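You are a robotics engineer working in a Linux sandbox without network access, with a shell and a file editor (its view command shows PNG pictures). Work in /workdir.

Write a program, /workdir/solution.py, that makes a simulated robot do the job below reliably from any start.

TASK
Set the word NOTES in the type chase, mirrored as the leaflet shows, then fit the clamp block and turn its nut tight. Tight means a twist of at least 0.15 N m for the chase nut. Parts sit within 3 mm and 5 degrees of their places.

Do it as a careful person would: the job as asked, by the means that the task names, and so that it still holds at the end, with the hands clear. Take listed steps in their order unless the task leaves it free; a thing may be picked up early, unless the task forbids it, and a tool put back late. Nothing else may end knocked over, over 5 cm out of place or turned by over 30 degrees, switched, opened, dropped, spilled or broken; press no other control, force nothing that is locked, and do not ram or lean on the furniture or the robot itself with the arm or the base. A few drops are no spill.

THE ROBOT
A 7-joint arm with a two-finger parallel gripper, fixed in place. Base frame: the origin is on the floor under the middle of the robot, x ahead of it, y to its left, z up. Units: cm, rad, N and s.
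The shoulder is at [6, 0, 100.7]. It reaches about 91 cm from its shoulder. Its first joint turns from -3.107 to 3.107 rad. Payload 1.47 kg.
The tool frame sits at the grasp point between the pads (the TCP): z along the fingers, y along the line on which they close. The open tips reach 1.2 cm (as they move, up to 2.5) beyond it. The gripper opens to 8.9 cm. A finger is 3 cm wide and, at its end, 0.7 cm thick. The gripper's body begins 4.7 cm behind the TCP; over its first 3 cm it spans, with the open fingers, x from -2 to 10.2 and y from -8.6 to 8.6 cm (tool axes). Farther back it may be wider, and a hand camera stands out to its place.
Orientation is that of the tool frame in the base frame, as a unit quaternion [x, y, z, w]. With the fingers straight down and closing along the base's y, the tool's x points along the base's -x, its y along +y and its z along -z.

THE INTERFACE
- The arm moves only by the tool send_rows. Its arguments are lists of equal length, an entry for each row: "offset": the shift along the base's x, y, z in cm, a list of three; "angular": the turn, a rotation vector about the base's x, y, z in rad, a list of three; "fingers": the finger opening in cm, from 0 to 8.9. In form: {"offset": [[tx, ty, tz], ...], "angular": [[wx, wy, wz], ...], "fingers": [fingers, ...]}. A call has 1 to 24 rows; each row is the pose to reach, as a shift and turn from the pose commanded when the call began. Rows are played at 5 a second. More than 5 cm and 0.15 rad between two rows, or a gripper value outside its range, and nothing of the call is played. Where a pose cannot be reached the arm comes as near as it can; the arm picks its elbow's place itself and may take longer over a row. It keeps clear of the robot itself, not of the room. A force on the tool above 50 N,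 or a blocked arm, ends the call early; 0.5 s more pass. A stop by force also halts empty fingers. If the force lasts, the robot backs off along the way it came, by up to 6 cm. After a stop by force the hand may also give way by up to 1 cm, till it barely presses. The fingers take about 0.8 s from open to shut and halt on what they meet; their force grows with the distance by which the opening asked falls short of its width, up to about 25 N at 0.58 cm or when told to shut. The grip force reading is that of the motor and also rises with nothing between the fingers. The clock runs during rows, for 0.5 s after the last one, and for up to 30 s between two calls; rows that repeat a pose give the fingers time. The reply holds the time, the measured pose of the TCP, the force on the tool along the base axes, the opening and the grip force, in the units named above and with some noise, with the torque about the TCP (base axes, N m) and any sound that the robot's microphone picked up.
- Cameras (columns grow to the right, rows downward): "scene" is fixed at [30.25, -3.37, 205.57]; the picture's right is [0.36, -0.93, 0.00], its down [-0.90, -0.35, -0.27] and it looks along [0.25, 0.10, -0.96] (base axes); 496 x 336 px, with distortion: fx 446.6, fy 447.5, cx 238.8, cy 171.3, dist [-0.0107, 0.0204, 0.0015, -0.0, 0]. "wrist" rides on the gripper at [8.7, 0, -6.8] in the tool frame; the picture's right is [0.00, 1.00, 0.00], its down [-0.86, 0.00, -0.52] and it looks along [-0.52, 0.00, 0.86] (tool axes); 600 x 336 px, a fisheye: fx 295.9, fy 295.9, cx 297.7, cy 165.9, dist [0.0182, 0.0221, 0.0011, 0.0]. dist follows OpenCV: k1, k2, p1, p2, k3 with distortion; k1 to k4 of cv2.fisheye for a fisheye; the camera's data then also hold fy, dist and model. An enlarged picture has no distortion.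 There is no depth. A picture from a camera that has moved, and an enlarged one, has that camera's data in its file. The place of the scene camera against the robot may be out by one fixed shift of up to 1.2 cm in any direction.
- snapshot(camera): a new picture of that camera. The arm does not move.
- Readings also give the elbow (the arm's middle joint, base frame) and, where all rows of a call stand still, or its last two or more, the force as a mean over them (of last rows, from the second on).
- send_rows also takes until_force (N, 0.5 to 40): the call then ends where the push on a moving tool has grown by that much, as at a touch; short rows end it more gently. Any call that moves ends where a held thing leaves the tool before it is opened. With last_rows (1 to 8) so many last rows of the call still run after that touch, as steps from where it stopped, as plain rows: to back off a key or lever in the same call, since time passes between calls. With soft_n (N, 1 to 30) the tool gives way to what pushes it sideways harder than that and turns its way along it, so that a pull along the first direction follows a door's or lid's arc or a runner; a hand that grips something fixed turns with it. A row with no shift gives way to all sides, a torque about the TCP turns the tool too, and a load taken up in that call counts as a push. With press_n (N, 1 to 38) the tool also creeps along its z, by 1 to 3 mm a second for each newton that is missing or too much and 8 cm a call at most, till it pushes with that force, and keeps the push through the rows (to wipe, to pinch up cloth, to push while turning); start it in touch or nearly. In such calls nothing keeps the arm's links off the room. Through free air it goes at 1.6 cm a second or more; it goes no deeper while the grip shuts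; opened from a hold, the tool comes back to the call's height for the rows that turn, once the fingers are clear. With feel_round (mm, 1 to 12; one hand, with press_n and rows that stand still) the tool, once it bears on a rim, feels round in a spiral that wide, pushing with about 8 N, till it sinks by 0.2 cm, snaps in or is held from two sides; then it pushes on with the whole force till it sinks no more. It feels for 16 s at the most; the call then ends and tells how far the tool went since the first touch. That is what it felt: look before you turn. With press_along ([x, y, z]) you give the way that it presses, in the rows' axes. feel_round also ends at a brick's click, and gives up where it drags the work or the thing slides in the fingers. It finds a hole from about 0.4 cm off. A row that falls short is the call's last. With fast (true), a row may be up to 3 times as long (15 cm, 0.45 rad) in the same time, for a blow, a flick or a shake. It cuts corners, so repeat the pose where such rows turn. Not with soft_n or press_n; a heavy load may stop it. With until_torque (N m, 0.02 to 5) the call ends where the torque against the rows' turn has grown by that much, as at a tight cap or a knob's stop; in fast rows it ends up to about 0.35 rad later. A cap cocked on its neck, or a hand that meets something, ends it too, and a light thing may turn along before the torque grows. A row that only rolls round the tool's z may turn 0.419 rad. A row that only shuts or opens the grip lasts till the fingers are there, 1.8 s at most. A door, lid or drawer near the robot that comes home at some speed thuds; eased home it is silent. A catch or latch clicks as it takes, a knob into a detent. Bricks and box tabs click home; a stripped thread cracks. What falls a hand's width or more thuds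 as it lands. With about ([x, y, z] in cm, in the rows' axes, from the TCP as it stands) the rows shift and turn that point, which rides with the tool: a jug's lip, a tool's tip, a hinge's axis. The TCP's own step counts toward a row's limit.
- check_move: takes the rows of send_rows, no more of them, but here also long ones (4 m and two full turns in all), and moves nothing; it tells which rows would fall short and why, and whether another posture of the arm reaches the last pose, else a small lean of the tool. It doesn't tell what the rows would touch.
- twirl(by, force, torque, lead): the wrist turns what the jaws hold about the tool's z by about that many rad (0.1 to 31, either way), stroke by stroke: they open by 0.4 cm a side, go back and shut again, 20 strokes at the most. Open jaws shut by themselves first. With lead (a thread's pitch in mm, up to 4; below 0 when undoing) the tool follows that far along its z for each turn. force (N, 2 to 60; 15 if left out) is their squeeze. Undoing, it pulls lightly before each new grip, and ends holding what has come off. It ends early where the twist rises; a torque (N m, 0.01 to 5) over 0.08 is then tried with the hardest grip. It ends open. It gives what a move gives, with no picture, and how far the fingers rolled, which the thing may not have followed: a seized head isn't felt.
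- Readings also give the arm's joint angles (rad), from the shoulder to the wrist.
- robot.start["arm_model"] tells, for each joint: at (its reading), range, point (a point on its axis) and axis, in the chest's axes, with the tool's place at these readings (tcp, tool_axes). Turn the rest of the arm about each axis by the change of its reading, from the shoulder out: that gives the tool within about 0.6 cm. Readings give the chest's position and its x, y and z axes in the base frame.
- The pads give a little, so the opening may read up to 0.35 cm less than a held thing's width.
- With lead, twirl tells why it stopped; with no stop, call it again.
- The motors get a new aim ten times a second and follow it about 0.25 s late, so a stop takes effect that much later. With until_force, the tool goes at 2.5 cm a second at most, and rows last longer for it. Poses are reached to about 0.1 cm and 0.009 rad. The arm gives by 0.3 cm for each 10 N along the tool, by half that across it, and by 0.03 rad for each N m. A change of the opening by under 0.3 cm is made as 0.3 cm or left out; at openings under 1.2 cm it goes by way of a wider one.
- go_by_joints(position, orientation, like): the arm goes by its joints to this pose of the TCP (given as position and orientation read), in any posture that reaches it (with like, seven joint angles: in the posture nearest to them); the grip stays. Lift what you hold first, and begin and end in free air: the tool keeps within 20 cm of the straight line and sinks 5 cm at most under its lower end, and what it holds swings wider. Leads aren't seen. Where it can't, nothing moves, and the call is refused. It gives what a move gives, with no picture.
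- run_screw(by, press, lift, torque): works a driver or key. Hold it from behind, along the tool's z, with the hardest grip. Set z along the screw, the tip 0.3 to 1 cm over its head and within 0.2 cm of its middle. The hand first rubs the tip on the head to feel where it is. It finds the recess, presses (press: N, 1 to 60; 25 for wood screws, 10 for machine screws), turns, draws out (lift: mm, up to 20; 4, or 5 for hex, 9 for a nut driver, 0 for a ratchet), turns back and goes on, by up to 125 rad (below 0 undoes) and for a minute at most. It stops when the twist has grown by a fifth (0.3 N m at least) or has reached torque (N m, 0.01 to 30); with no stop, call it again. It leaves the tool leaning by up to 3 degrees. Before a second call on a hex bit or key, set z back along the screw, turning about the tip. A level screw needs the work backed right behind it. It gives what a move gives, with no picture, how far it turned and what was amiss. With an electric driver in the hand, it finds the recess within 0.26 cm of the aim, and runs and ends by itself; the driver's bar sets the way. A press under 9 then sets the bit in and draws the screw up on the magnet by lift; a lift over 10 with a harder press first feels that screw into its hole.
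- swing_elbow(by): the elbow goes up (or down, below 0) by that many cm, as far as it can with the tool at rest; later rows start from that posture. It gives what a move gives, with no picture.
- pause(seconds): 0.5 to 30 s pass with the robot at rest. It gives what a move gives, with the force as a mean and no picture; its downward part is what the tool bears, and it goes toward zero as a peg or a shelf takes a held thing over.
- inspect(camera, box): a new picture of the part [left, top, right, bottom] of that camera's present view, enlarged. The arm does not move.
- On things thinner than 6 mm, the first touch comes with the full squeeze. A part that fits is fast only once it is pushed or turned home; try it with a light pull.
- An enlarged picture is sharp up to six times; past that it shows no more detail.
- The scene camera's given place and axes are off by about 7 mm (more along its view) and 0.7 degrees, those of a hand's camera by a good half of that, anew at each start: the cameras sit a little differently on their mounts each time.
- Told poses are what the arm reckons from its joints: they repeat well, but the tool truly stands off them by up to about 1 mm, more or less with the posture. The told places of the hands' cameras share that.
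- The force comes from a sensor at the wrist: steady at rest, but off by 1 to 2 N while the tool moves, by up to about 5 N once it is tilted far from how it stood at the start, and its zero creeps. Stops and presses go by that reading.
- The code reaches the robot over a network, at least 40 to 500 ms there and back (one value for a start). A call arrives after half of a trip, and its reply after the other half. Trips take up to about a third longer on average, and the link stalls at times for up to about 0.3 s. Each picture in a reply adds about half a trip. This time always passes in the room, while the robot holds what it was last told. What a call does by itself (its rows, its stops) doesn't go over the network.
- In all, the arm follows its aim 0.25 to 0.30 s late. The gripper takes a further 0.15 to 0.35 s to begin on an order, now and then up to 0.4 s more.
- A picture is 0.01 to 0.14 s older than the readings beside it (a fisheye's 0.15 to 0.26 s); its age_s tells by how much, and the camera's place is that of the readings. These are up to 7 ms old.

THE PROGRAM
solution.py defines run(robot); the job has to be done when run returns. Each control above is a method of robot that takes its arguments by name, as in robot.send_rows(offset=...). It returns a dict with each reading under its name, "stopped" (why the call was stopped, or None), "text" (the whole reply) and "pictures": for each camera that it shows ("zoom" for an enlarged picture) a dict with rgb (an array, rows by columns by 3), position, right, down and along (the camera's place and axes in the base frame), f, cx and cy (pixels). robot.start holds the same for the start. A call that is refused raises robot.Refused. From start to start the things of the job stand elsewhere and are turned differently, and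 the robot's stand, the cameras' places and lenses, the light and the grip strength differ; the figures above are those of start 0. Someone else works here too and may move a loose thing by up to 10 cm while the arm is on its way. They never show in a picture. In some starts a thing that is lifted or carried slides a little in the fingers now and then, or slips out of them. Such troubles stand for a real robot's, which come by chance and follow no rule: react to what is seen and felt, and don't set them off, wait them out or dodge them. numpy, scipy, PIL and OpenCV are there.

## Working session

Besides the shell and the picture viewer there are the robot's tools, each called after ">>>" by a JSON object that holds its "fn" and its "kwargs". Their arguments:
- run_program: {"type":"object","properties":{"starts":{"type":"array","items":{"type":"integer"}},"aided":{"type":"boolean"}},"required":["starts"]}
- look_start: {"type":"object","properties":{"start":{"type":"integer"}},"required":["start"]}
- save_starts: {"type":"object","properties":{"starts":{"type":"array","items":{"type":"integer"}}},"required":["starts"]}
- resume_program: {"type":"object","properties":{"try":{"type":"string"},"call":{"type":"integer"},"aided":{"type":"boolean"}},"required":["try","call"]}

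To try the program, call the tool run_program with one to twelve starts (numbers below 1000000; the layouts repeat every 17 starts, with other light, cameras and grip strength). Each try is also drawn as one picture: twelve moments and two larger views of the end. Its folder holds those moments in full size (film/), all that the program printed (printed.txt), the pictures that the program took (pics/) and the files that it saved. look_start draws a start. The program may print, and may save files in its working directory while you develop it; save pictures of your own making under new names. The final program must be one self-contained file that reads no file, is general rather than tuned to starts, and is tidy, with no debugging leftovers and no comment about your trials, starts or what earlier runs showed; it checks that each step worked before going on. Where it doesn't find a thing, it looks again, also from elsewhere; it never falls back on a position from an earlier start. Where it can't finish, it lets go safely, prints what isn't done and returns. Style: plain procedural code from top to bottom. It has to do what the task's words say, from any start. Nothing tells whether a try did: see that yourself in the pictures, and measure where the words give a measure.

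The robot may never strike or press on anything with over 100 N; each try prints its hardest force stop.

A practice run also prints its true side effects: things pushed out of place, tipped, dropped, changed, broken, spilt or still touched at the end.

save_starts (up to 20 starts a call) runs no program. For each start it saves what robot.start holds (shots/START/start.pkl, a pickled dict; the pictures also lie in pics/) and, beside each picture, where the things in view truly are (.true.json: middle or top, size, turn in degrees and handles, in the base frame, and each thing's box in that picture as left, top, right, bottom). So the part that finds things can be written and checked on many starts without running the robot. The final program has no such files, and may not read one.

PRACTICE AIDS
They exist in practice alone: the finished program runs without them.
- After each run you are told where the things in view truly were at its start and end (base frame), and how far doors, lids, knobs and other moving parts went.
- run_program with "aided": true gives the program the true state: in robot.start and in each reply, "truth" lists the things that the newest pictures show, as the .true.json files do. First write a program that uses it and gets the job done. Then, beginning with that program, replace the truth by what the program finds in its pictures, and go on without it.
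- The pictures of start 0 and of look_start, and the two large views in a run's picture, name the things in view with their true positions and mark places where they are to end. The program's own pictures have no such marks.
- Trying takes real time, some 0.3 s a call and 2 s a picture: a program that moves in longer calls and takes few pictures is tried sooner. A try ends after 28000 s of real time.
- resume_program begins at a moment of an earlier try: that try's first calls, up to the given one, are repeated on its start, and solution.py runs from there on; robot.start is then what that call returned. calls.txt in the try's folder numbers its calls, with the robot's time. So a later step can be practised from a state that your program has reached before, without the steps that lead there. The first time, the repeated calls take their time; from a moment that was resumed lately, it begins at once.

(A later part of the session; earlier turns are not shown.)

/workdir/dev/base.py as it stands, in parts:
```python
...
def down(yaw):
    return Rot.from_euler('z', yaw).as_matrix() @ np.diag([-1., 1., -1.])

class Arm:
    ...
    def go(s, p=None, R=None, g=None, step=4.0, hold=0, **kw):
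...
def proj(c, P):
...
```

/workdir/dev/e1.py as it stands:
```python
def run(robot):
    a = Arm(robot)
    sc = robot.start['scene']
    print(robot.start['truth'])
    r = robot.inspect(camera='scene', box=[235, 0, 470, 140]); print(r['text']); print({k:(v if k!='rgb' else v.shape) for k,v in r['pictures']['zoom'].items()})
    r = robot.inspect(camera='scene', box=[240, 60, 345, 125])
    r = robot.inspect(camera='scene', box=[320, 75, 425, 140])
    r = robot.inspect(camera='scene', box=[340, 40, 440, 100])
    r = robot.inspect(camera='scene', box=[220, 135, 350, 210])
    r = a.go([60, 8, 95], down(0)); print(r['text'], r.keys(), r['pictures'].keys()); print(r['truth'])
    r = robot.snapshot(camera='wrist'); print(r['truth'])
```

>>> {"fn": "run_program", "kwargs": {"starts": [1], "aided": true}}

```text
start 1: the program crashed; ended at 0 s after 0 calls; force stops 0; side effects: none; picture: runs/003_start1/film.png
truly, at the start (base frame, cm): letter s type middle [70.1, 22.4, 75.7], turned -101.0 degrees; letter e type middle [65.9, 35.9, 75.7], turned -101.0 degrees; letter t type middle [72.0, 32.2, 75.7], turned -101.0 degrees; letter o type middle [64.0, 26.1, 75.7], turned -101.0 degrees; letter n type middle [63.1, 21.2, 75.7], turned -101.0 degrees; clamp block middle [73.8, -6.0, 75.5], turned -44.0 degrees; chase nut middle [64.2, -13.2, 74.7], turned -137.0 degrees; letter m type middle [65.0, 31.0, 75.7], turned -101.0 degrees; type tray middle [67.8, 27.9, 74.5], turned -101.0 degrees; letter h type middle [71.0, 27.3, 75.7], turned -101.0 degrees
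truly, at the end (base frame, cm): letter s type middle [70.1, 22.4, 75.7], turned -101.0 degrees; letter e type middle [65.9, 35.9, 75.7], turned -101.0 degrees; letter t type middle [72.0, 32.2, 75.7], turned -101.0 degrees; letter o type middle [64.0, 26.1, 75.7], turned -101.0 degrees; letter n type middle [63.1, 21.2, 75.7], turned -101.0 degrees; clamp block middle [73.8, -6.0, 75.5], turned -44.0 degrees; chase nut middle [64.2, -13.2, 74.7], turned -137.0 degrees; letter m type middle [65.0, 31.0, 75.7], turned -101.0 degrees; type tray middle [67.8, 27.9, 74.5], turned -101.0 degrees; letter h type middle [71.0, 27.3, 75.7], turned -101.0 degrees
Traceback (most recent call last):
  File "solution.py", line 49, in run
    sc = robot.start['scene']
         ~~~~~~~~~~~^^^^^^^^^
KeyError: 'scene'
```

```bash
cd /workdir; sed -i "s/    sc = robot.start\['scene'\]/    print(robot.start.keys())/" dev/e1.py; cat dev/base.py dev/e1.py > solution.py
```

```text
(no output)
```

>>> {"fn": "run_program", "kwargs": {"starts": [1], "aided": true}}

```text
start 1: the program ran to its end; ended at 3 s after 7 calls; force stops 0; side effects: none; picture: runs/004_start1/film.png
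truly, at the start (base frame, cm): letter s type middle [70.1, 22.4, 75.7], turned -101.0 degrees; letter e type middle [65.9, 35.9, 75.7], turned -101.0 degrees; letter t type middle [72.0, 32.2, 75.7], turned -101.0 degrees; letter o type middle [64.0, 26.1, 75.7], turned -101.0 degrees; letter n type middle [63.1, 21.2, 75.7], turned -101.0 degrees; clamp block middle [73.8, -6.0, 75.5], turned -44.0 degrees; chase nut middle [64.2, -13.2, 74.7], turned -137.0 degrees; letter m type middle [65.0, 31.0, 75.7], turned -101.0 degrees; type tray middle [67.8, 27.9, 74.5], turned -101.0 degrees; letter h type middle [71.0, 27.3, 75.7], turned -101.0 degrees
truly, at the end (base frame, cm): letter s type middle [70.1, 22.4, 75.7], turned -101.0 degrees; letter e type middle [65.9, 35.9, 75.7], turned -101.0 degrees; letter t type middle [72.0, 32.2, 75.7], turned -101.0 degrees; letter o type middle [64.0, 26.1, 75.7], turned -101.0 degrees; letter n type middle [63.1, 21.2, 75.7], turned -101.0 degrees; clamp block middle [73.8, -6.0, 75.5], turned -44.0 degrees; chase nut middle [64.2, -13.2, 74.7], turned -137.0 degrees; type chase middle [65.8, 3.0, 75.8], turned -90.0 degrees; letter h type middle [71.0, 27.3, 75.7], turned -101.0 degrees; type tray middle [67.8, 27.9, 74.5], turned -101.0 degrees; letter m type middle [65.0, 31.0, 75.7], turned -101.0 degrees; leaflet middle [91.9, -4.7, 87.3], turned -89.0 degrees
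size': [6.2, 1.9, 3.0], 'yaw': -44.0, 'tilt': 0, 'foot_top_z': [74.0, 77.0]}, {'name': 'chase nut', 'centre': [64.2, -13.2, 74.7], 'size': [2.5, 2.5, 1.5], 'yaw': -137.0, 'tilt': 0, 'foot_top_z': [74.0, 75.5]}, {'name': 'type chase', 'centre': [65.8, 3.0, 75.8], 'size': [17.0, 6.0, 3.6], 'yaw': -90.0, 'tilt': 0, 'foot_top_z': [74.0, 77.6]}, {'name': 'letter h type', 'centre': [71.0, 27.3, 75.7], 'size': [2.0, 1.9, 2.3], 'yaw': -101.0, 'tilt': 0, 'foot_top_z': [74.5, 76.8]}, {'name': 'type tray', 'centre': [67.8, 27.9, 74.5], 'size': [22.0, 15.0, 1.1], 'yaw': -101.0, 'tilt': 0, 'foot_top_z': [74.0, 75.1]}, {'name': 'letter m type', 'centre': [65.0, 31.0, 75.7], 'size': [2.2, 1.9, 2.3], 'yaw': -101.0, 'tilt': 0, 'foot_top_z': [74.5, 76.8]}, {'name': 'leaflet', 'centre': [91.9, -4.7, 87.3], 'size': [42.0, 19.3, 26.5], 'yaw': -89.0, 'tilt': 0, 'foot_top_z': [74.0, 100.5]}]
[{'name': 'letter s type', 'centre': [70.1, 22.4, 75.7], 'size': [1.2, 1.9, 2.3], 'yaw': -101.0, 'tilt': 0, 'foot_top_z': [74.5, 76.8]}, {'name': 'letter e type', 'centre': [65.9, 35.9, 75.7], 'size': [1.4, 1.9, 2.3], 'yaw': -101.0, 'tilt': 0, 'foot_top_z': [74.5, 76.8]}, {'name': 'letter t type', 'centre': [72.0, 32.2, 75.7], 'size': [1.6, 1.9, 2.3], 'yaw': -101.0, 'tilt': 0, 'foot_top_z': [74.5, 76.8]}, {'name': 'letter o type', 'centre': [64.0, 26.1, 75.7], 'size': [1.8, 1.9, 2.3], 'yaw': -101.0, 'tilt': 0, 'foot_top_z': [74.5, 76.8]}, {'name': 'letter n type', 'centre': [63.1, 21.2, 75.7], 'size': [1.7, 1.9, 2.3], 'yaw': -101.0, 'tilt': 0, 'foot_top_z': [74.5, 76.8]}, {'name': 'clamp block', 'centre': [73.8, -6.0, 75.5], 'size': [6.2, 1.9, 3.0], 'yaw': -44.0, 'tilt': 0, 'foot_top_z': [74.0, 77.0]}, {'name': 'chase nut', 'centre': [64.2, -13.2, 74.7], 'size': [2.5, 2.5, 1.5], 'yaw': -137.0, 'tilt': 0, 'foot_top_z':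 [74.0, 75.5]}, {'name': 'type chase', 'centre': [65.8, 3.0, 75.8], 'size': [17.0, 6.0, 3.6], 'yaw': -90.0, 'tilt': 0, 'foot_top_z': [74.0, 77.6]}, {'name': 'letter h type', 'centre': [71.0, 27.3, 75.7], 'size': [2.0, 1.9, 2.3], 'yaw': -101.0, 'tilt': 0, 'foot_top_z': [74.5, 76.8]}, {'name': 'type tray', 'centre': [67.8, 27.9, 74.5], 'size': [22.0, 15.0, 1.1], 'yaw': -101.0, 'tilt': 0, 'foot_top_z': [74.0, 75.1]}, {'name': 'letter m type', 'centre': [65.0, 31.0, 75.7], 'size': [2.2, 1.9, 2.3], 'yaw': -101.0, 'tilt': 0, 'foot_top_z': [74.5, 76.8]}, {'name': 'leaflet', 'centre': [91.9, -4.7, 87.3], 'size': [42.0, 19.3, 26.5], 'yaw': -89.0, 'tilt': 0, 'foot_top_z': [74.0, 100.5]}]
```

```bash
cd /workdir; ls -R runs/004_start1 | head -60; cut -c1-420 runs/004_start1/printed.txt | head -50; cat runs/004_start1/calls.txt
```

```text
runs/004_start1:
calls.txt
film
film.png
pics
printed.txt
solution.py

runs/004_start1/film:
00_0s.png
01_0s.png
02_0s.png
03_0s.png
04_0s.png
05_0s.png
06_3s.png
07_3s.png
08_3s.png
09_3s.png
10_3s.png
11_3s.png

runs/004_start1/pics:
000_scene.json
000_scene.png
000_wrist.json
000_wrist.png
001_zoom.json
001_zoom.png
002_zoom.json
002_zoom.png
003_zoom.json
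003_zoom.png
004_zoom.json
004_zoom.png
005_zoom.json
005_zoom.png
007_wrist.json
007_wrist.png
dict_keys(['stopped', 'text', 't', 'position', 'orientation', 'wrist_force', 'moment', 'grip_width', 'grasp_force', 'joint angles', 'elbow', 'chest position', 'chest axes', 'truth', 'pictures', 'arm_model'])
[{'name': 'letter s type', 'centre': [70.1, 22.4, 75.7], 'size': [1.2, 1.9, 2.3], 'yaw': -101.0, 'tilt': 0, 'foot_top_z': [74.5, 76.8]}, {'name': 'letter e type', 'centre': [65.9, 35.9, 75.7], 'size': [1.4, 1.9, 2.3], 'yaw': -101.0, 'tilt': 0, 'foot_top_z': [74.5, 76.8]}, {'name': 'letter t type', 'centre': [72.0, 32.2, 75.7], 'size': [1.6, 1.9, 2.3], 'yaw': -101.0, 'tilt': 0, 'foot_top_z': [74.5, 76.8]}, {'name': 'l
2.11 times; it has an f, cx and cy of its own
{'position': array([ 31.89,  -2.34, 168.27]), 'right': array([ 0.295 , -0.9555,  0.    ]), 'down': array([-0.8972, -0.277 , -0.344 ]), 'along': array([ 0.3287,  0.1015, -0.939 ]), 'f': 924.0, 'cx': 7.9, 'cy': 362.8, 'age_s': 0.029, 'rgb': (331, 496, 3)}
t: 2.8
position: [60.0, 7.97, 94.97]
orientation: [0.0, 1.0, 0.001, -0.001]
wrist_force: [-0.2, 0.3, 0.0]
moment: [-0.04, -0.04, 0.0]
grip_width: 8.88
grasp_force: 0.0
joint angles: [0.332, 0.272, -0.209, 1.752, 0.063, 1.124, -3.039]
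elbow: [18.52, 3.11, 127.5]
joints allow a turn about the tool's z of: [6.283, 0.0]
chest position: [-0.0, -0.02, 100.72]
chest axes: [[1.0, -0.0001, 0.0], [0.0001, 1.0, 0.0], [0.0, 0.0, 1.0]] dict_keys(['stopped', 'text', 't', 'position', 'orientation', 'wrist_force', 'moment', 'grip_width', 'grasp_force', 'joint angles', 'elbow', "joints allow a turn about the tool's z of", 'chest position', 'chest axes', 'truth', 'pictures']) dict_keys([])
[{'name': 'letter s type', 'centre': [70.1, 22.4, 75.7], 'size': [1.2, 1.9, 2.3], 'yaw': -101.0, 'tilt': 0, 'foot_top_z': [74.5, 76.8]}, {'name': 'letter e type', 'centre': [65.9, 35.9, 75.7], 'size': [1.4, 1.9, 2.3], 'yaw': -101.0, 'tilt': 0, 'foot_top_z': [74.5, 76.8]}, {'name': 'letter t type', 'centre': [72.0, 32.2, 75.7], 'size': [1.6, 1.9, 2.3], 'yaw': -101.0, 'tilt': 0, 'foot_top_z': [74.5, 76.8]}, {'name': 'l
[{'name': 'letter s type', 'centre': [70.1, 22.4, 75.7], 'size': [1.2, 1.9, 2.3], 'yaw': -101.0, 'tilt': 0, 'foot_top_z': [74.5, 76.8]}, {'name': 'letter e type', 'centre': [65.9, 35.9, 75.7], 'size': [1.4, 1.9, 2.3], 'yaw': -101.0, 'tilt': 0, 'foot_top_z': [74.5, 76.8]}, {'name': 'letter t type', 'centre': [72.0, 32.2, 75.7], 'size': [1.6, 1.9, 2.3], 'yaw': -101.0, 'tilt': 0, 'foot_top_z': [74.5, 76.8]}, {'name': 'l
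1 0.0 s inspect
2 0.1 s inspect
3 0.2 s inspect
4 0.3 s inspect
5 0.4 s inspect
6 2.8 s send_rows
7 2.9 s snapshot
```

```bash
cd /workdir; cat > dev/mt.py <<'E'
import sys, cv2, numpy as np
# usage: mt.py out cols [scale] files...
out, cols = sys.argv[1], int(sys.argv[2]); sc=float(sys.argv[3])
ims=[cv2.imread(f) for f in sys.argv[4:]]
ims=[cv2.resize(i,None,fx=sc,fy=sc,interpolation=cv2.INTER_CUBIC if sc>1 else cv2.INTER_AREA) for i in ims]
h=max(i.shape[0] for i in ims); w=max(i.shape[1] for i in ims)
rows=(len(ims)+cols-1)//cols
M=np.zeros((rows*h,cols*w,3),np.uint8)
for k,i in enumerate(ims):
    r,c=divmod(k,cols); M[r*h:r*h+i.shape[0],c*w:c*w+i.shape[1]]=i
    cv2.putText(M,sys.argv[4+k].split('/')[-1][:-4],(c*w+3,r*h+13),0,0.45,(0,0,255),1)
cv2.imwrite(out,M)
E
P=runs/004_start1/pics; python3 dev/mt.py pics/a.png 2 1.3 $P/002_zoom.png $P/003_zoom.png $P/004_zoom.png $P/005_zoom.png $P/001_zoom.png $P/007_wrist.png
```

```text
(no output)
```

View /workdir/pics/a.png

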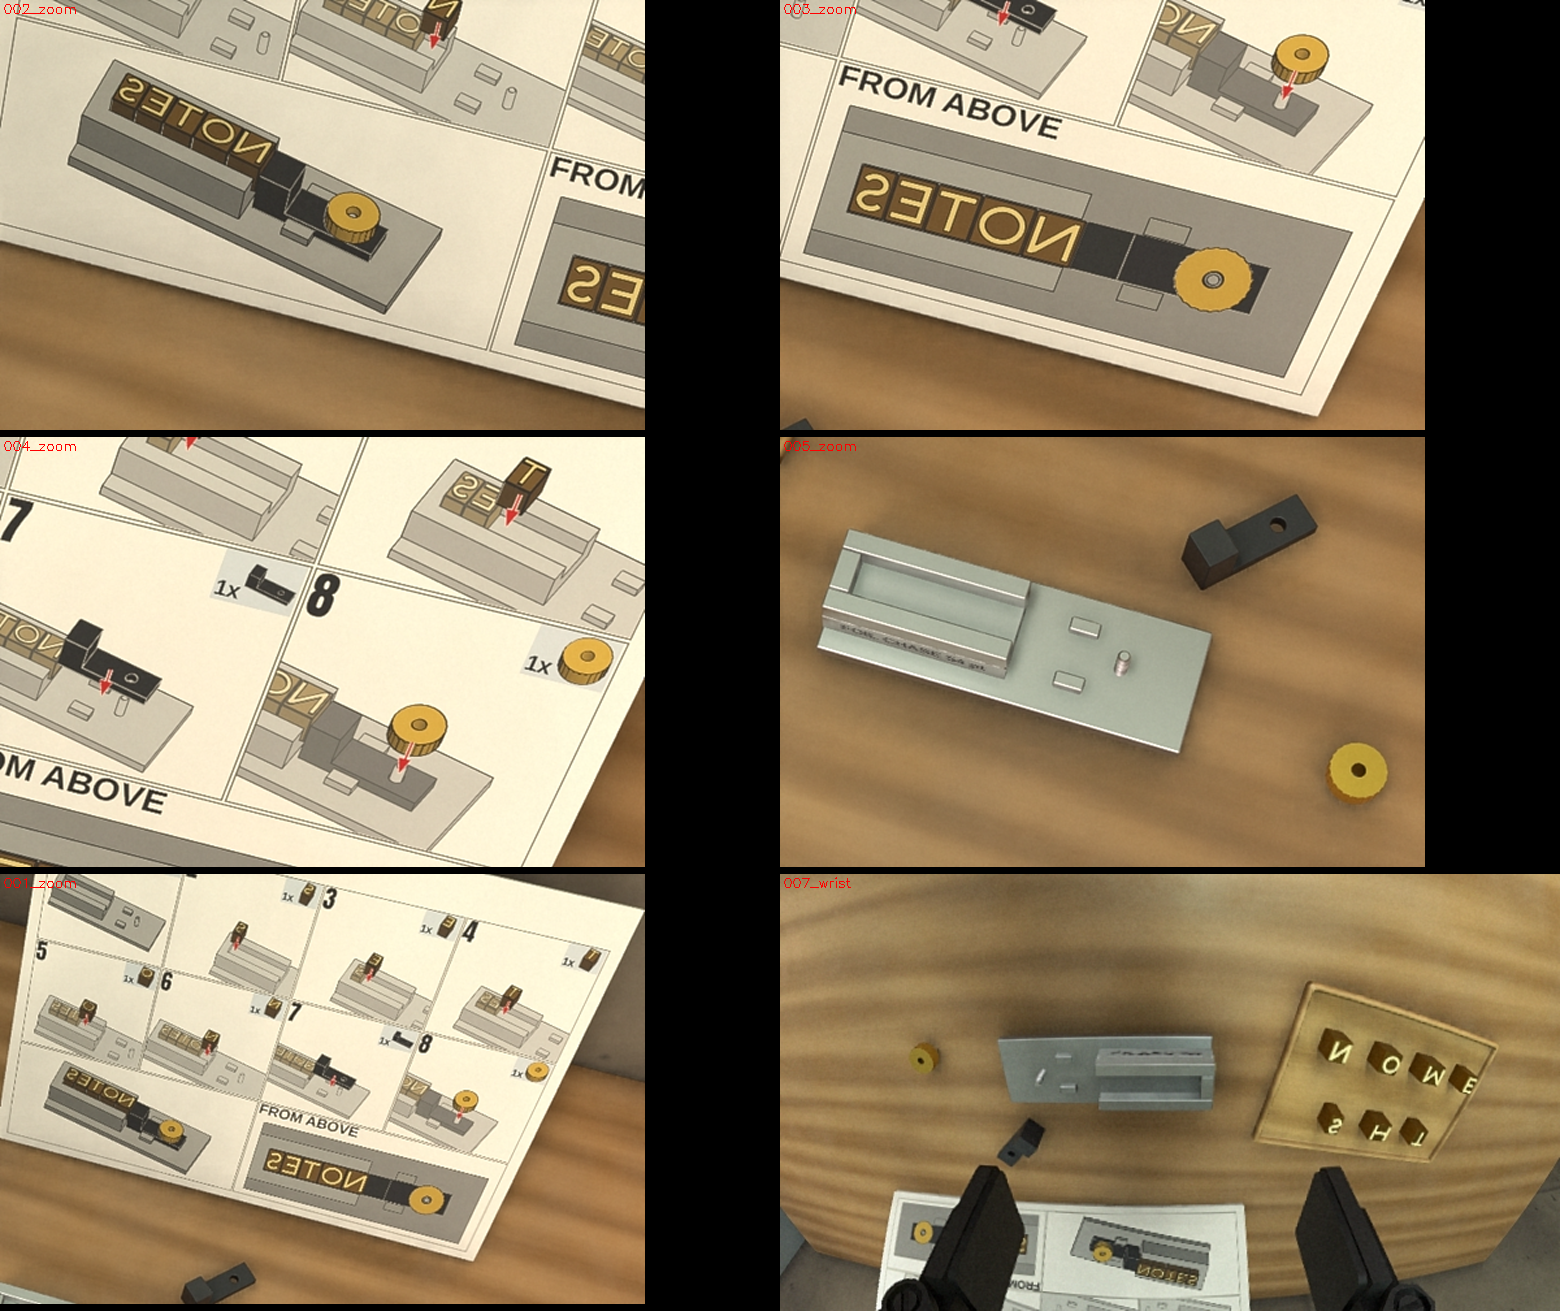

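```bash
cd /workdir; cat > dev/e2.py <<'E'
def view(a, target, yaw, dist, tilt=0.0):
    # camera axis through target, at dist from the camera; tilt>0 leans the tool so the camera looks more straight down
    R = down(yaw) @ Rot.from_euler('y', tilt).as_matrix()
    along = R @ np.array([-0.517, 0, 0.856])
    cam = np.array(target) - along * dist
    return a.go(cam - R @ np.array([8.7, 0, -6.8]), R, hold=2)

def run(robot):
    a = Arm(robot); log = []
    def shot(tag, boxes):
        r = robot.snapshot(camera='wrist'); log.append((tag, 'full', r))
        for b in boxes:
            r = robot.inspect(camera='wrist', box=b); log.append((tag, b, r))
    C = np.array([65.8, 3.0, 75.5])
    a.go([60, 8, 95], down(0))
    print(a.go([60, 8, 95], down(-0.8))['text'])
    B = [[150, 82, 450, 250]]
    for yaw, tilt, T, d in [(-90, 0, C, 24), (-90, .54, C, 24), (-90, 0, C+[0,4,1], 19), (-90, 0, C+[0,-4,0], 20), (-45, 0, C, 24), (-10, 0, C, 24), (-10, -.5, C, 26), (-135, 0, C, 24)]:
        r = view(a, T, np.radians(yaw), d, tilt); print(yaw, r['position'], r['joint angles'])
        shot(('chase', yaw, tilt), B)
    for name, T in [('block', [73.8, -6.0, 75.5]), ('nut', [64.2, -13.2, 74.7]), ('tray', [67.8, 27.9, 76.5])]:
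        a.go(a.p * [1, 1, 0] + [0, 0, 92])
        for yaw, tilt in [(-90, 0), (-90, .54), (-20, 0), (-20, -.4)]:
            r = view(a, T, np.radians(yaw), 22 if name != 'tray' else 26, tilt); print(yaw, r['position'], r['joint angles'])
            shot((name, yaw, tilt), [[230, 126, 370, 205]] if name != 'tray' else [[170, 90, 430, 240]])
    pickle.dump(log, open('e2.pkl', 'wb'))
E
cat dev/base.py dev/e2.py > solution.py
```

```text
(no output)
```

>>> {"fn": "run_program", "kwargs": {"starts": [1]}}

```text
start 1: the program ran to its end; ended at 56 s after 65 calls; force stops 0; side effects: none; picture: runs/005_start1/film.png
truly, at the start (base frame, cm): letter s type middle [70.1, 22.4, 75.7], turned -101.0 degrees; letter e type middle [65.9, 35.9, 75.7], turned -101.0 degrees; letter t type middle [72.0, 32.2, 75.7], turned -101.0 degrees; letter o type middle [64.0, 26.1, 75.7], turned -101.0 degrees; letter n type middle [63.1, 21.2, 75.7], turned -101.0 degrees; clamp block middle [73.8, -6.0, 75.5], turned -44.0 degrees; chase nut middle [64.2, -13.2, 74.7], turned -137.0 degrees; letter m type middle [65.0, 31.0, 75.7], turned -101.0 degrees; type tray middle [67.8, 27.9, 74.5], turned -101.0 degrees; letter h type middle [71.0, 27.3, 75.7], turned -101.0 degrees
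truly, at the end (base frame, cm): letter s type middle [70.1, 22.4, 75.7], turned -101.0 degrees; letter e type middle [65.9, 35.9, 75.7], turned -101.0 degrees; letter t type middle [72.0, 32.2, 75.7], turned -101.0 degrees; letter o type middle [64.0, 26.1, 75.7], turned -101.0 degrees; letter n type middle [63.1, 21.2, 75.7], turned -101.0 degrees; clamp block middle [73.8, -6.0, 75.5], turned -44.0 degrees; chase nut middle [64.2, -13.2, 74.7], turned -137.0 degrees; letter m type middle [65.0, 31.0, 75.7], turned -101.0 degrees; type tray middle [67.8, 27.9, 74.5], turned -101.0 degrees; letter h type middle [71.0, 27.3, 75.7], turned -101.0 degrees; type chase middle [65.8, 3.0, 75.8], turned -90.0 degrees
t: 4.2
position: [60.01, 8.01, 95.0]
orientation: [0.391, 0.921, 0.0, -0.001]
wrist_force: [0.2, 0.0, -0.2]
moment: [-0.01, 0.03, 0.01]
grip_width: 8.88
grasp_force: 0.1
joint angles: [0.391, 0.276, -0.276, 1.752, 0.084, 1.124, -2.25]
elbow: [18.4, 3.6, 127.49]
joints allow a turn about the tool's z of: [5.76, -0.873]
chest position: [-0.0, -0.02, 100.72]
chest axes: [[1.0, 0.0, 0.0], [0.0, 1.0, 0.0], [0.0, 0.0, 1.0]]
-90 [65.8, 6.72, 89.25] [0.426, 0.543, -0.398, 1.562, 0.229, 1.084, -1.599]
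-90 [65.76, -0.88, 89.17] [-0.021, 0.595, -0.241, 1.499, 0.691, 1.285, -2.082]
-90 [65.79, 8.08, 85.98] [0.45, 0.588, -0.398, 1.592, 0.26, 1.016, -1.595]
-90 [65.79, 0.63, 85.81] [0.337, 0.574, -0.405, 1.62, 0.258, 1.002, -1.721]
-45 [63.21, 5.66, 89.29] [0.346, 0.433, -0.291, 1.705, 0.141, 1.026, -2.347]
-10 [62.14, 3.68, 89.26] [0.232, 0.382, -0.19, 1.768, 0.082, 0.998, -2.957]
-10 [54.43, 5.02, 86.81] [0.379, 0.021, -0.321, 2.512, -0.714, 0.164, -2.22]
-135 [68.44, 5.63, 89.27] [0.346, 0.63, -0.353, 1.414, 0.23, 1.141, -0.829]
-90 [73.82, -3.31, 87.51] [0.059, 0.848, -0.192, 1.07, 0.157, 1.232, -1.688]
-90 [73.8, -9.93, 87.19] [-0.339, 1.152, 0.049, 0.592, 0.471, 1.58, -1.925]
-20 [71.34, -5.04, 87.51] [-0.035, 0.737, -0.061, 1.25, 0.042, 1.161, -2.894]
-20 [67.04, -3.54, 85.51] [0.124, 0.403, -0.173, 2.005, -0.161, 0.363, -2.677]
-90 [64.27, -10.55, 86.71] [0.084, 0.525, -0.319, 1.649, 0.188, 0.997, -1.864]
-90 [64.21, -17.09, 86.43] [-0.37, 0.771, -0.147, 1.26, 0.581, 1.428, -2.238]
-20 [61.72, -12.29, 86.7] [-0.119, 0.436, -0.113, 1.761, 0.061, 0.946, -3.046]
-20 [57.5, -10.75, 84.72] [-0.026, 0.185, -0.178, 2.361, -0.119, 0.204, -2.875]
-90 [67.86, 32.64, 92.0] [0.489, 1.004, -0.01, 0.656, 0.012, 1.482, -1.089]
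-90 [67.83, 24.05, 92.17] [0.058, 0.63, 0.22, 1.405, 0.461, 1.042, -1.566]
-20 [63.38, 29.48, 91.99] [0.332, 0.663, 0.213, 1.253, -0.138, 1.236, -2.244]
-20 [58.03, 31.44, 88.89] [0.552, 0.401, 0.091, 1.826, -0.543, 0.757, -1.798]
```

```bash
cd /workdir; ls runs/005_start1 . ; P=runs/005_start1/pics; Z=($(ls $P/*zoom.png)); python3 dev/mt.py pics/a.png 2 1 ${Z[@]:0:8};  python3 dev/mt.py pics/b.png 3 0.8 ${Z[@]:8:12}; cat ${Z[0]%.png}.json; echo;  cat ${Z[8]%.png}.json; echo; cat $P/004_wrist.json
```

```text
.:
dev
mont.py
pics
runs
shots
solution.py
start0

runs/005_start1:
calls.txt
e2.pkl
film
film.png
pics
printed.txt
solution.py
{"position": [65.81, 15.37, 95.9], "right": [1.0, -0.0013, -0.0004], "down": [-0.0009, -0.8556, 0.5176], "along": [-0.001, -0.5176, -0.8556], "f": 529.1, "cx": 294.4, "cy": 299.6, "age_s": 0.192}
{"position": [73.82, 5.31, 94.19], "right": [1.0, -0.0055, 0.0032], "down": [-0.0063, -0.8572, 0.515], "along": [-0.0001, -0.515, -0.8572], "f": 1237.8, "cx": 289.6, "cy": 301.5, "age_s": 0.18}cat: runs/005_start1/pics/004_wrist.json: No such file or directory
```

View /workdir/pics/a.png

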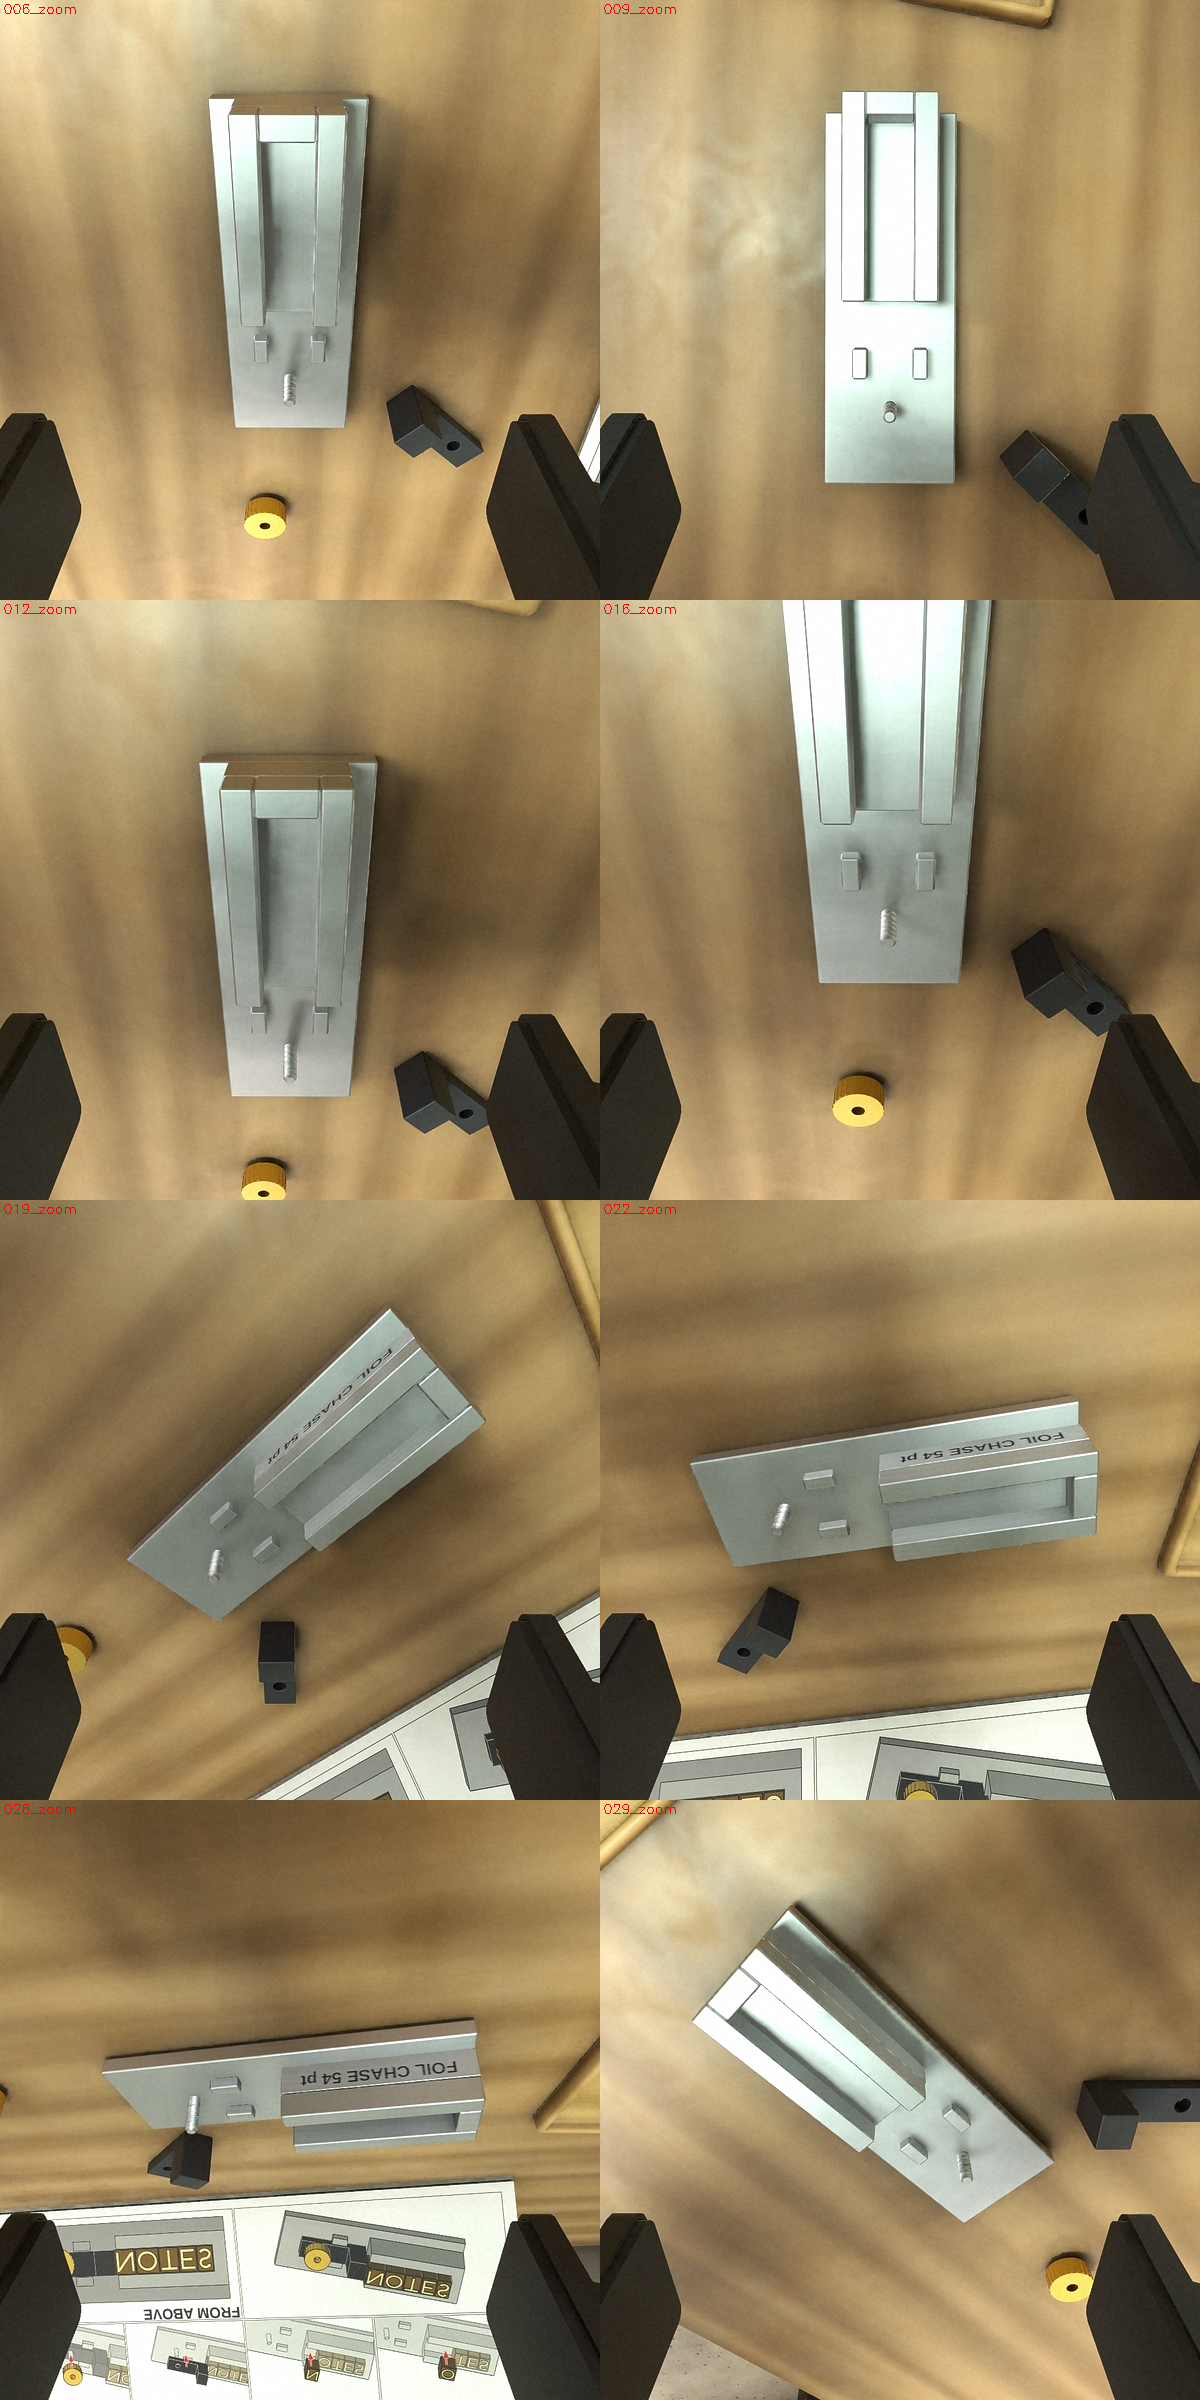

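View /workdir/pics/b.png

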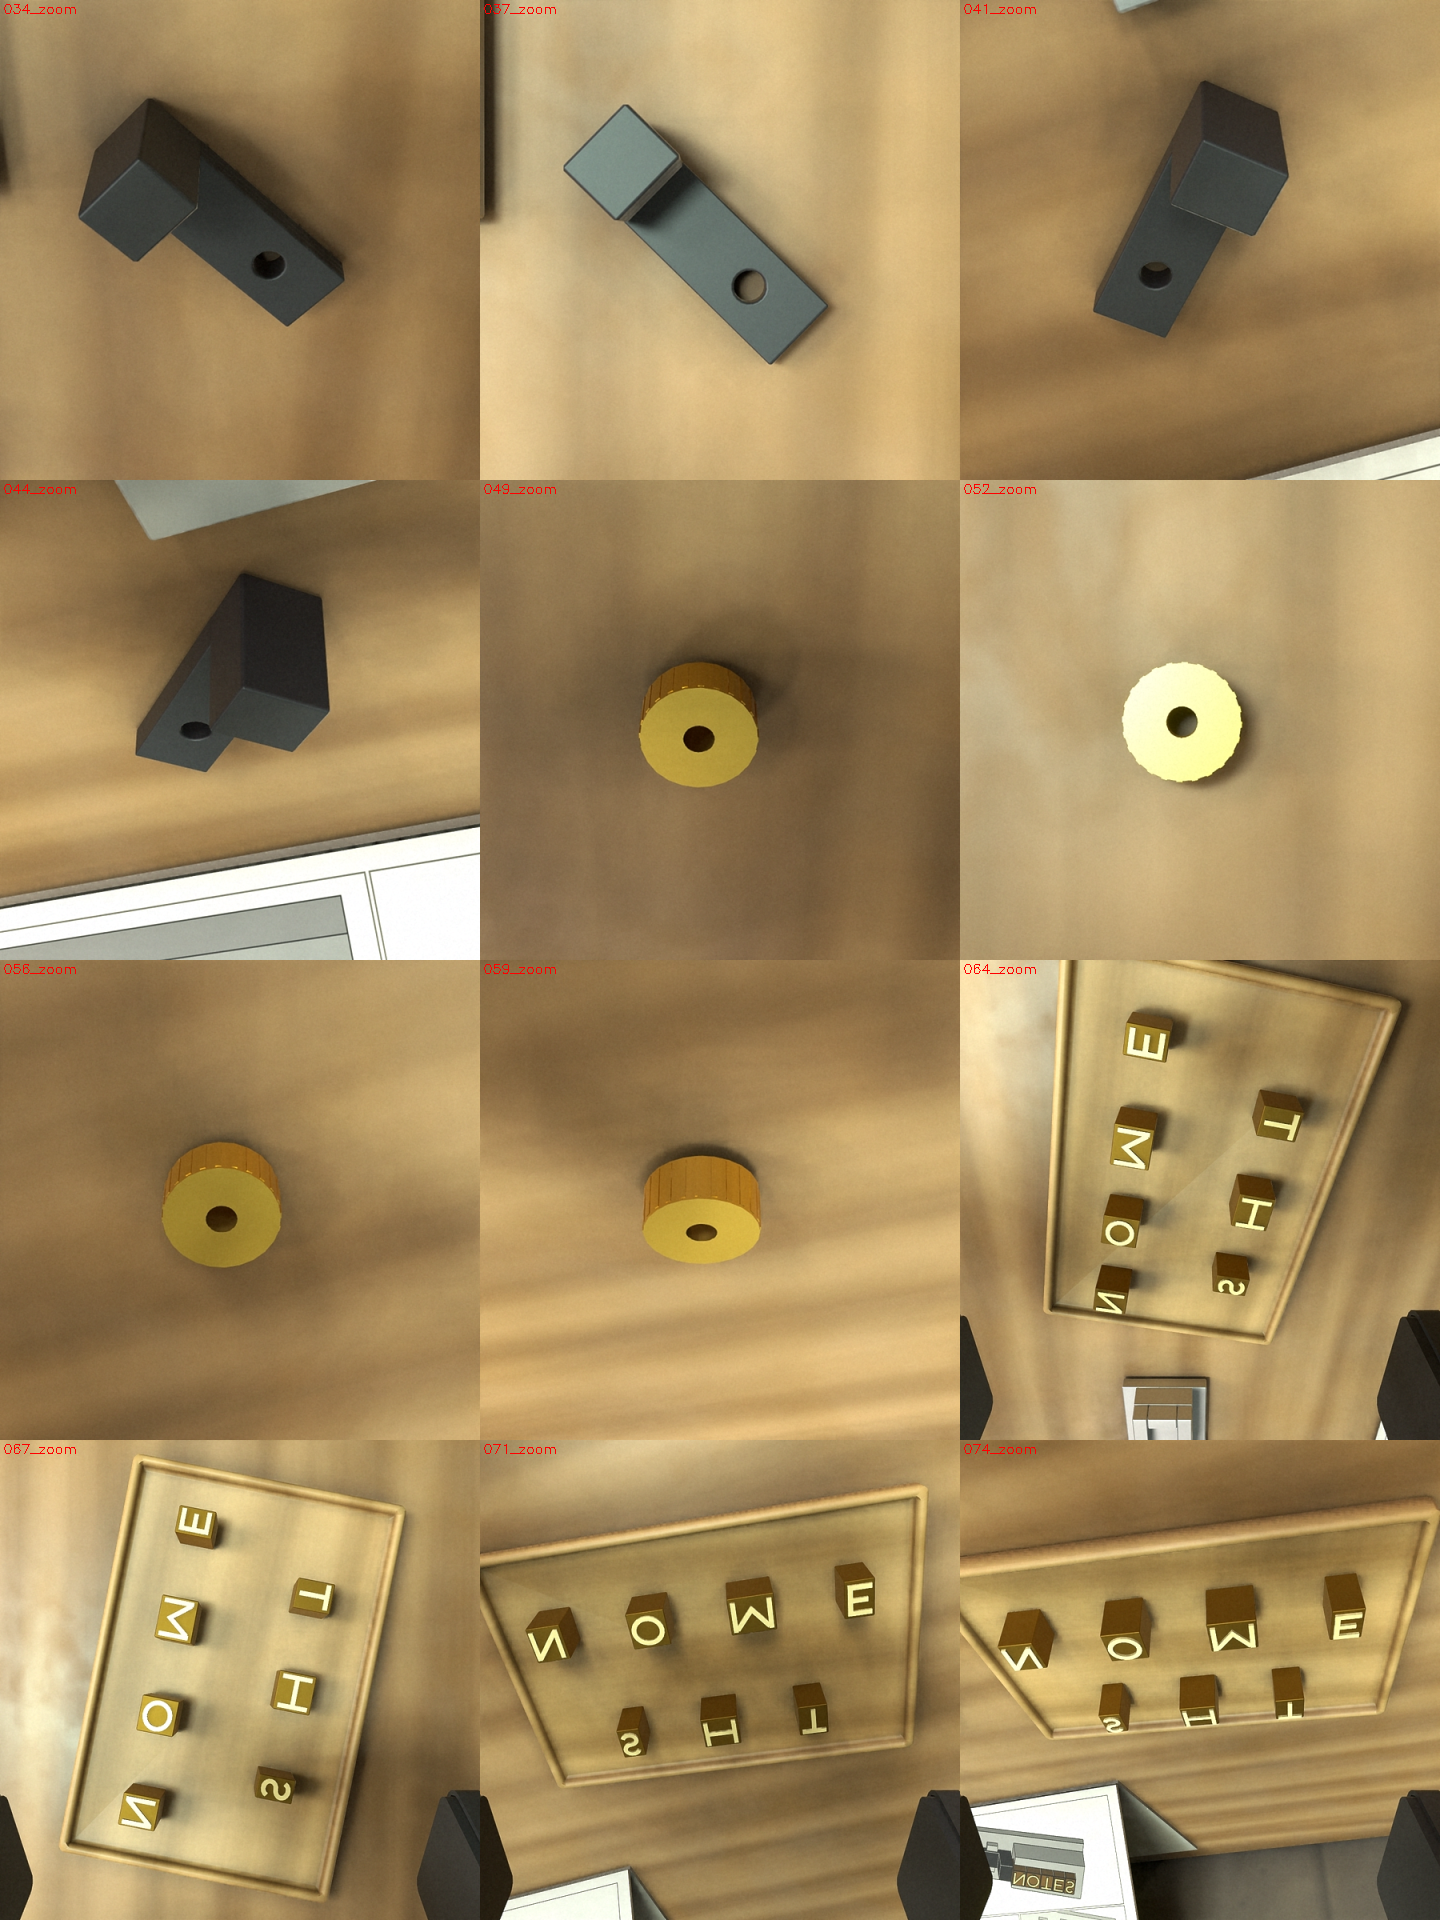

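```bash
cd /workdir; cat > dev/tri.py <<'E'
import pickle, numpy as np, sys
sys.path.insert(0,'dev')
from base import *
from scipy.optimize import least_squares
log=pickle.load(open('runs/005_start1/e2.pkl','rb'))
Z=[r for t,b,r in log if b!='full']
for r in Z[:8]:
    c=r['pictures']['zoom']; R=Rot.from_quat(r['orientation']).as_matrix()
    print(R.T@(c['position']-r['position']), R.T@c['along'], R.T@c['right'])
obs={ # name: {view:(u,v)}
'b1':{0:(209,99),1:(226,113),2:(200,163),4:(390,110),5:(477,202),6:(475,228)},
'b2':{0:(369,99),1:(356,114),2:(377,163),7:(195,108)},
'b3':{0:(235,427),1:(225,482),2:(231,496),3:(219,383),4:(128,358),5:(92,263),6:(104,272),7:(364,422)},
'b4':{0:(346,427),1:(354,483),2:(350,496),3:(360,383),4:(217,421),5:(135,366),7:(452,361)},
'w1':{0:(228,115),1:(242,92),2:(220,190),5:(498,254),7:(92,219)},
'w2':{0:(346,115),1:(338,92),2:(353,190),4:(485,220),5:(496,334),7:(144,156)},
'w3':{0:(241,325),1:(242,301),2:(237,405),3:(221,224),7:(262,351)},
'w4':{0:(338,325),1:(338,301),2:(341,405),3:(352,224),4:(318,350),5:(296,360)},
'i1':{0:(260,142),1:(265,114),2:(256,218)},
'i2':{0:(314,142),1:(314,114),2:(317,218),5:(474,298)},
'fl':{0:(289,311),1:(290,300),2:(288,388),3:(287,210)},
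'stud':{0:(290,399),1:(290,417),2:(290,476),3:(289,339),4:(214,375),5:(179,329),7:(366,378)},
'g1':{1:(260,363),0:(261,351),3:(251,274),4:(224,317),5:(220,282)},
'g2':{1:(320,363),0:(319,351),3:(326,274),4:(267,352),5:(235,331)},
}
names=list(obs)
def cam(c,x):
    M=np.stack([c['right'],c['down'],c['along']],1)
    M2=M@Rot.from_rotvec(x[3:6]).as_matrix()
    return dict(c,position=c['position']+M@x[:3],right=M2[:,0],down=M2[:,1],along=M2[:,2])
def res(x):
    o=[]
    for i,n in enumerate(names):
        for v,uv in obs[n].items():
            o+=list(proj(cam(Z[v]['pictures']['zoom'],x),x[6+3*i:9+3*i])[0]-uv)
    return np.r_[o,x[:3]/.4,x[3:6]/.007]
x=least_squares(res,np.r_[np.zeros(6),np.tile([65.8,3,75],len(names))],loss='soft_l1').x
print(x[:6],np.sqrt(np.mean(res(x)**2)))
for i,n in enumerate(names):
    p=x[6+3*i:9+3*i]-[65.8,3,74]; print(n,np.round([-p[1],p[0],p[2]],2))
E
python3 dev/tri.py
```

```text
Traceback (most recent call last):
  File "/workdir/dev/tri.py", line 8, in <module>
    c=r['pictures']['zoom']; R=Rot.from_quat(r['orientation']).as_matrix()
                                             ~^^^^^^^^^^^^^^^
KeyError: 'orientation'
```

```bash
cd /workdir; python3 - <<'E'
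import re
s=open('dev/tri.py').read()
s=s.replace("""for r in Z[:8]:
    c=r['pictures']['zoom']; R=Rot.from_quat(r['orientation']).as_matrix()
    print(R.T@(c['position']-r['position']), R.T@c['along'], R.T@c['right'])
""","print(log[0][2].keys(), log[0][2]['text'], log[1][2].keys(), log[1][2]['text'])\n")
open('dev/tri.py','w').write(s)
E
python3 dev/tri.py; python3 - <<'E'
import pickle, numpy as np
from scipy.spatial.transform import Rotation as Rot
np.set_printoptions(precision=4,suppress=True)
for s in range(0,17,2):
    r=pickle.load(open(f'/workdir/shots/{s}/start.pkl','rb'))
    c=r['pictures']['wrist']; R=Rot.from_quat(r['orientation']).as_matrix()
    print(R.T@(c['position']-r['position']), R.T@c['along'], R.T@c['right'], c['f'],c['cx'],c['cy'],c['dist'])
E
```

```text
dict_keys(['stopped', 'text', 'taken', 'pictures']) taken dict_keys(['stopped', 'text', '1.79 times; it has an f, cx and cy of its own', 'pictures']) 1.79 times; it has an f, cx and cy of its own
[ 0.2626632  -0.17342972  0.25253428 -0.00753162 -0.00172793 -0.00522508] 2.015135001759371
b1 [-8.38 -3.    0.72]
b2 [-8.38  2.98  0.66]
b3 [ 8.45 -2.98  0.84]
b4 [8.49 2.97 0.8 ]
w1 [-8.41 -1.99  3.44]
w2 [-8.41  1.87  3.46]
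w3 [ 0.15 -2.    3.27]
w4 [0.11 1.96 3.3 ]
i1 [-7.51 -0.99  3.4 ]
i2 [-7.51  0.87  3.36]
fl [ 0.07 -0.03  2.35]
stud [4.99 0.   2.53]
g1 [ 2.93 -1.37  1.36]
g2 [2.91 1.35 1.37]
[ 8.64    0.0133 -6.65  ] [-0.517  -0.0013  0.8559] [-0.0023  1.      0.0003] 295.9 297.7 165.9 [0.0182 0.0221 0.0011 0.    ]
[ 8.6435 -0.0255 -6.6327] [-0.5164 -0.0008  0.8564] [-0.0004  1.      0.0007] 295.9 297.7 165.9 [0.0182 0.0221 0.0011 0.    ]
[ 8.67  0.01 -6.66] [-0.5169 -0.0001  0.8561] [-0.0001  1.      0.    ] 295.9 297.7 165.9 [0.0182 0.0221 0.0011 0.    ]
[ 8.6534 -0.0047 -6.6426] [-0.5193 -0.0024  0.8546] [-0.0021  1.      0.0015] 295.9 297.7 165.9 [0.0182 0.0221 0.0011 0.    ]
[ 8.66  0.01 -6.64] [-0.5164 -0.0003  0.8563] [-0.0014  1.     -0.0006] 295.9 297.7 165.9 [0.0182 0.0221 0.0011 0.    ]
[ 8.63  0.02 -6.64] [-0.5168  0.0009  0.8561] [-0.0002  1.     -0.0012] 295.9 297.7 165.9 [0.0182 0.0221 0.0011 0.    ]
[ 8.6535  0.0027 -6.6547] [-0.5161  0.      0.8565] [0.0014 1.     0.0007] 295.9 297.7 165.9 [0.0182 0.0221 0.0011 0.    ]
[ 8.65  0.01 -6.66] [-0.5167 -0.0004  0.8562] [0.0012 1.     0.0012] 295.9 297.7 165.9 [0.0182 0.0221 0.0011 0.    ]
[ 8.7069  0.0211 -6.6351] [-0.5189 -0.0003  0.8548] [-0.0005  1.     -0.    ] 295.9 297.7 165.9 [0.0182 0.0221 0.0011 0.    ]
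```

```bash
cd /workdir; cat > dev/e3.py <<'E'
def view(a, target, yaw, dist, tilt=0.0):
    R = down(yaw) @ Rot.from_euler('y', tilt).as_matrix()
    along = R @ np.array([-0.517, 0, 0.856])
    cam = np.array(target) - along * dist
    return a.go(cam - R @ np.array([8.655, 0, -6.648]), R, hold=3)

def run(robot):
    a = Arm(robot); log = []
    W = dict(robot.start['pictures']['wrist'])
    def zoom_at(tag, P, size):
        r = a.last; R = Rot.from_quat(r['orientation']).as_matrix()
        c = dict(W, position=r['position'] + R @ [8.655, 0, -6.648], right=R @ [0, 1, 0], down=R @ [-.856, 0, -.517], along=R @ [-.517, 0, .856])
        u, v = proj(c, np.array(P, float))[0]; h = 296 * size / 2 / np.linalg.norm(c['position'] - P)
        z = robot.inspect(camera='wrist', box=[max(0, int(u - h)), max(0, int(v - h)), min(600, int(u + h)), min(336, int(v + h))])
        log.append((tag, r, z['pictures']['zoom']))
    C = np.array([65.8, 3.0, 75.5])
    a.go([60, 8, 95], down(-0.8))
    for yaw in [-20, -65, -110, -155, -200, -245, -290]:
        a.go([65.8, 3, 90], down(np.radians(yaw)), hold=3)
        zoom_at('spin', C, 20)
    a.go([65.8, 3, 90], down(np.radians(-180))); a.go([65.8, 3, 90], down(np.radians(-90)))
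    for T in [C + [0, 5, 1.5], C + [0, 0, 1], C + [0, -4, 0]]:
        view(a, T, -np.pi / 2, 18); zoom_at('near', T, 7)
    a.go([65.8, 3, 90])
    for n, P in dict(N=(63.1, 21.2), O=(64.0, 26.1), M=(65, 31), E=(65.9, 35.9), T=(72, 32.2), H=(71, 27.3), S=(70.1, 22.4)).items():
        P = np.array([*P, 76.8])
        view(a, P, np.radians(-101), 18, .543); zoom_at(n, P, 3.6)
        if n in 'ES':
            view(a, P, np.radians(-101), 17, -.2); zoom_at(n + 'side', P - [0, 0, 1], 4.5)
    a.go(a.p * [1, 1, 0] + [0, 0, 90], down(-np.pi / 2))
    a.go([55, 5, 90]); a.go([55, 5, 80], hold=2)
    for g in [8.9, 6, 4.5, 3.3, 2.5, 1.9, 1.2, 0]:
        a.go([55, 5, 77.5], g=g, hold=6)
        zoom_at(('fing', g), a.p - [0, 0, 1], max(g + 3, 5))
        r0 = a.last
        r = a.go([55, 5, 74.5], step=.15, until_force=3)
        r2 = robot.pause(seconds=.5)
        print(g, r0['grip_width'], r0['grasp_force'], r0['position'], r['position'], r['wrist_force'], r2['position'], r2['wrist_force'])
    print(r['text'])
    a.go([55, 5, 80], hold=2)
    z = robot.inspect(camera='wrist', box=[0, 0, 600, 336]); print(z['text'], z['pictures']['zoom']['rgb'].shape, z['pictures']['zoom']['f'])
    for d in [0.02, 0.02, 0.02, -0.02, -0.02, -0.02, .05, -.05, .1, -.1]:
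        r = robot.send_rows(offset=[[d, d, 0]] * 2, angular=[[0, 0, d / 10]] * 2, fingers=[0] * 2); print(d, r['position'], r['orientation'])
    pickle.dump(log, open('e3.pkl', 'wb'))
E
cat dev/base.py dev/e3.py > solution.py
```

```text
(no output)
```

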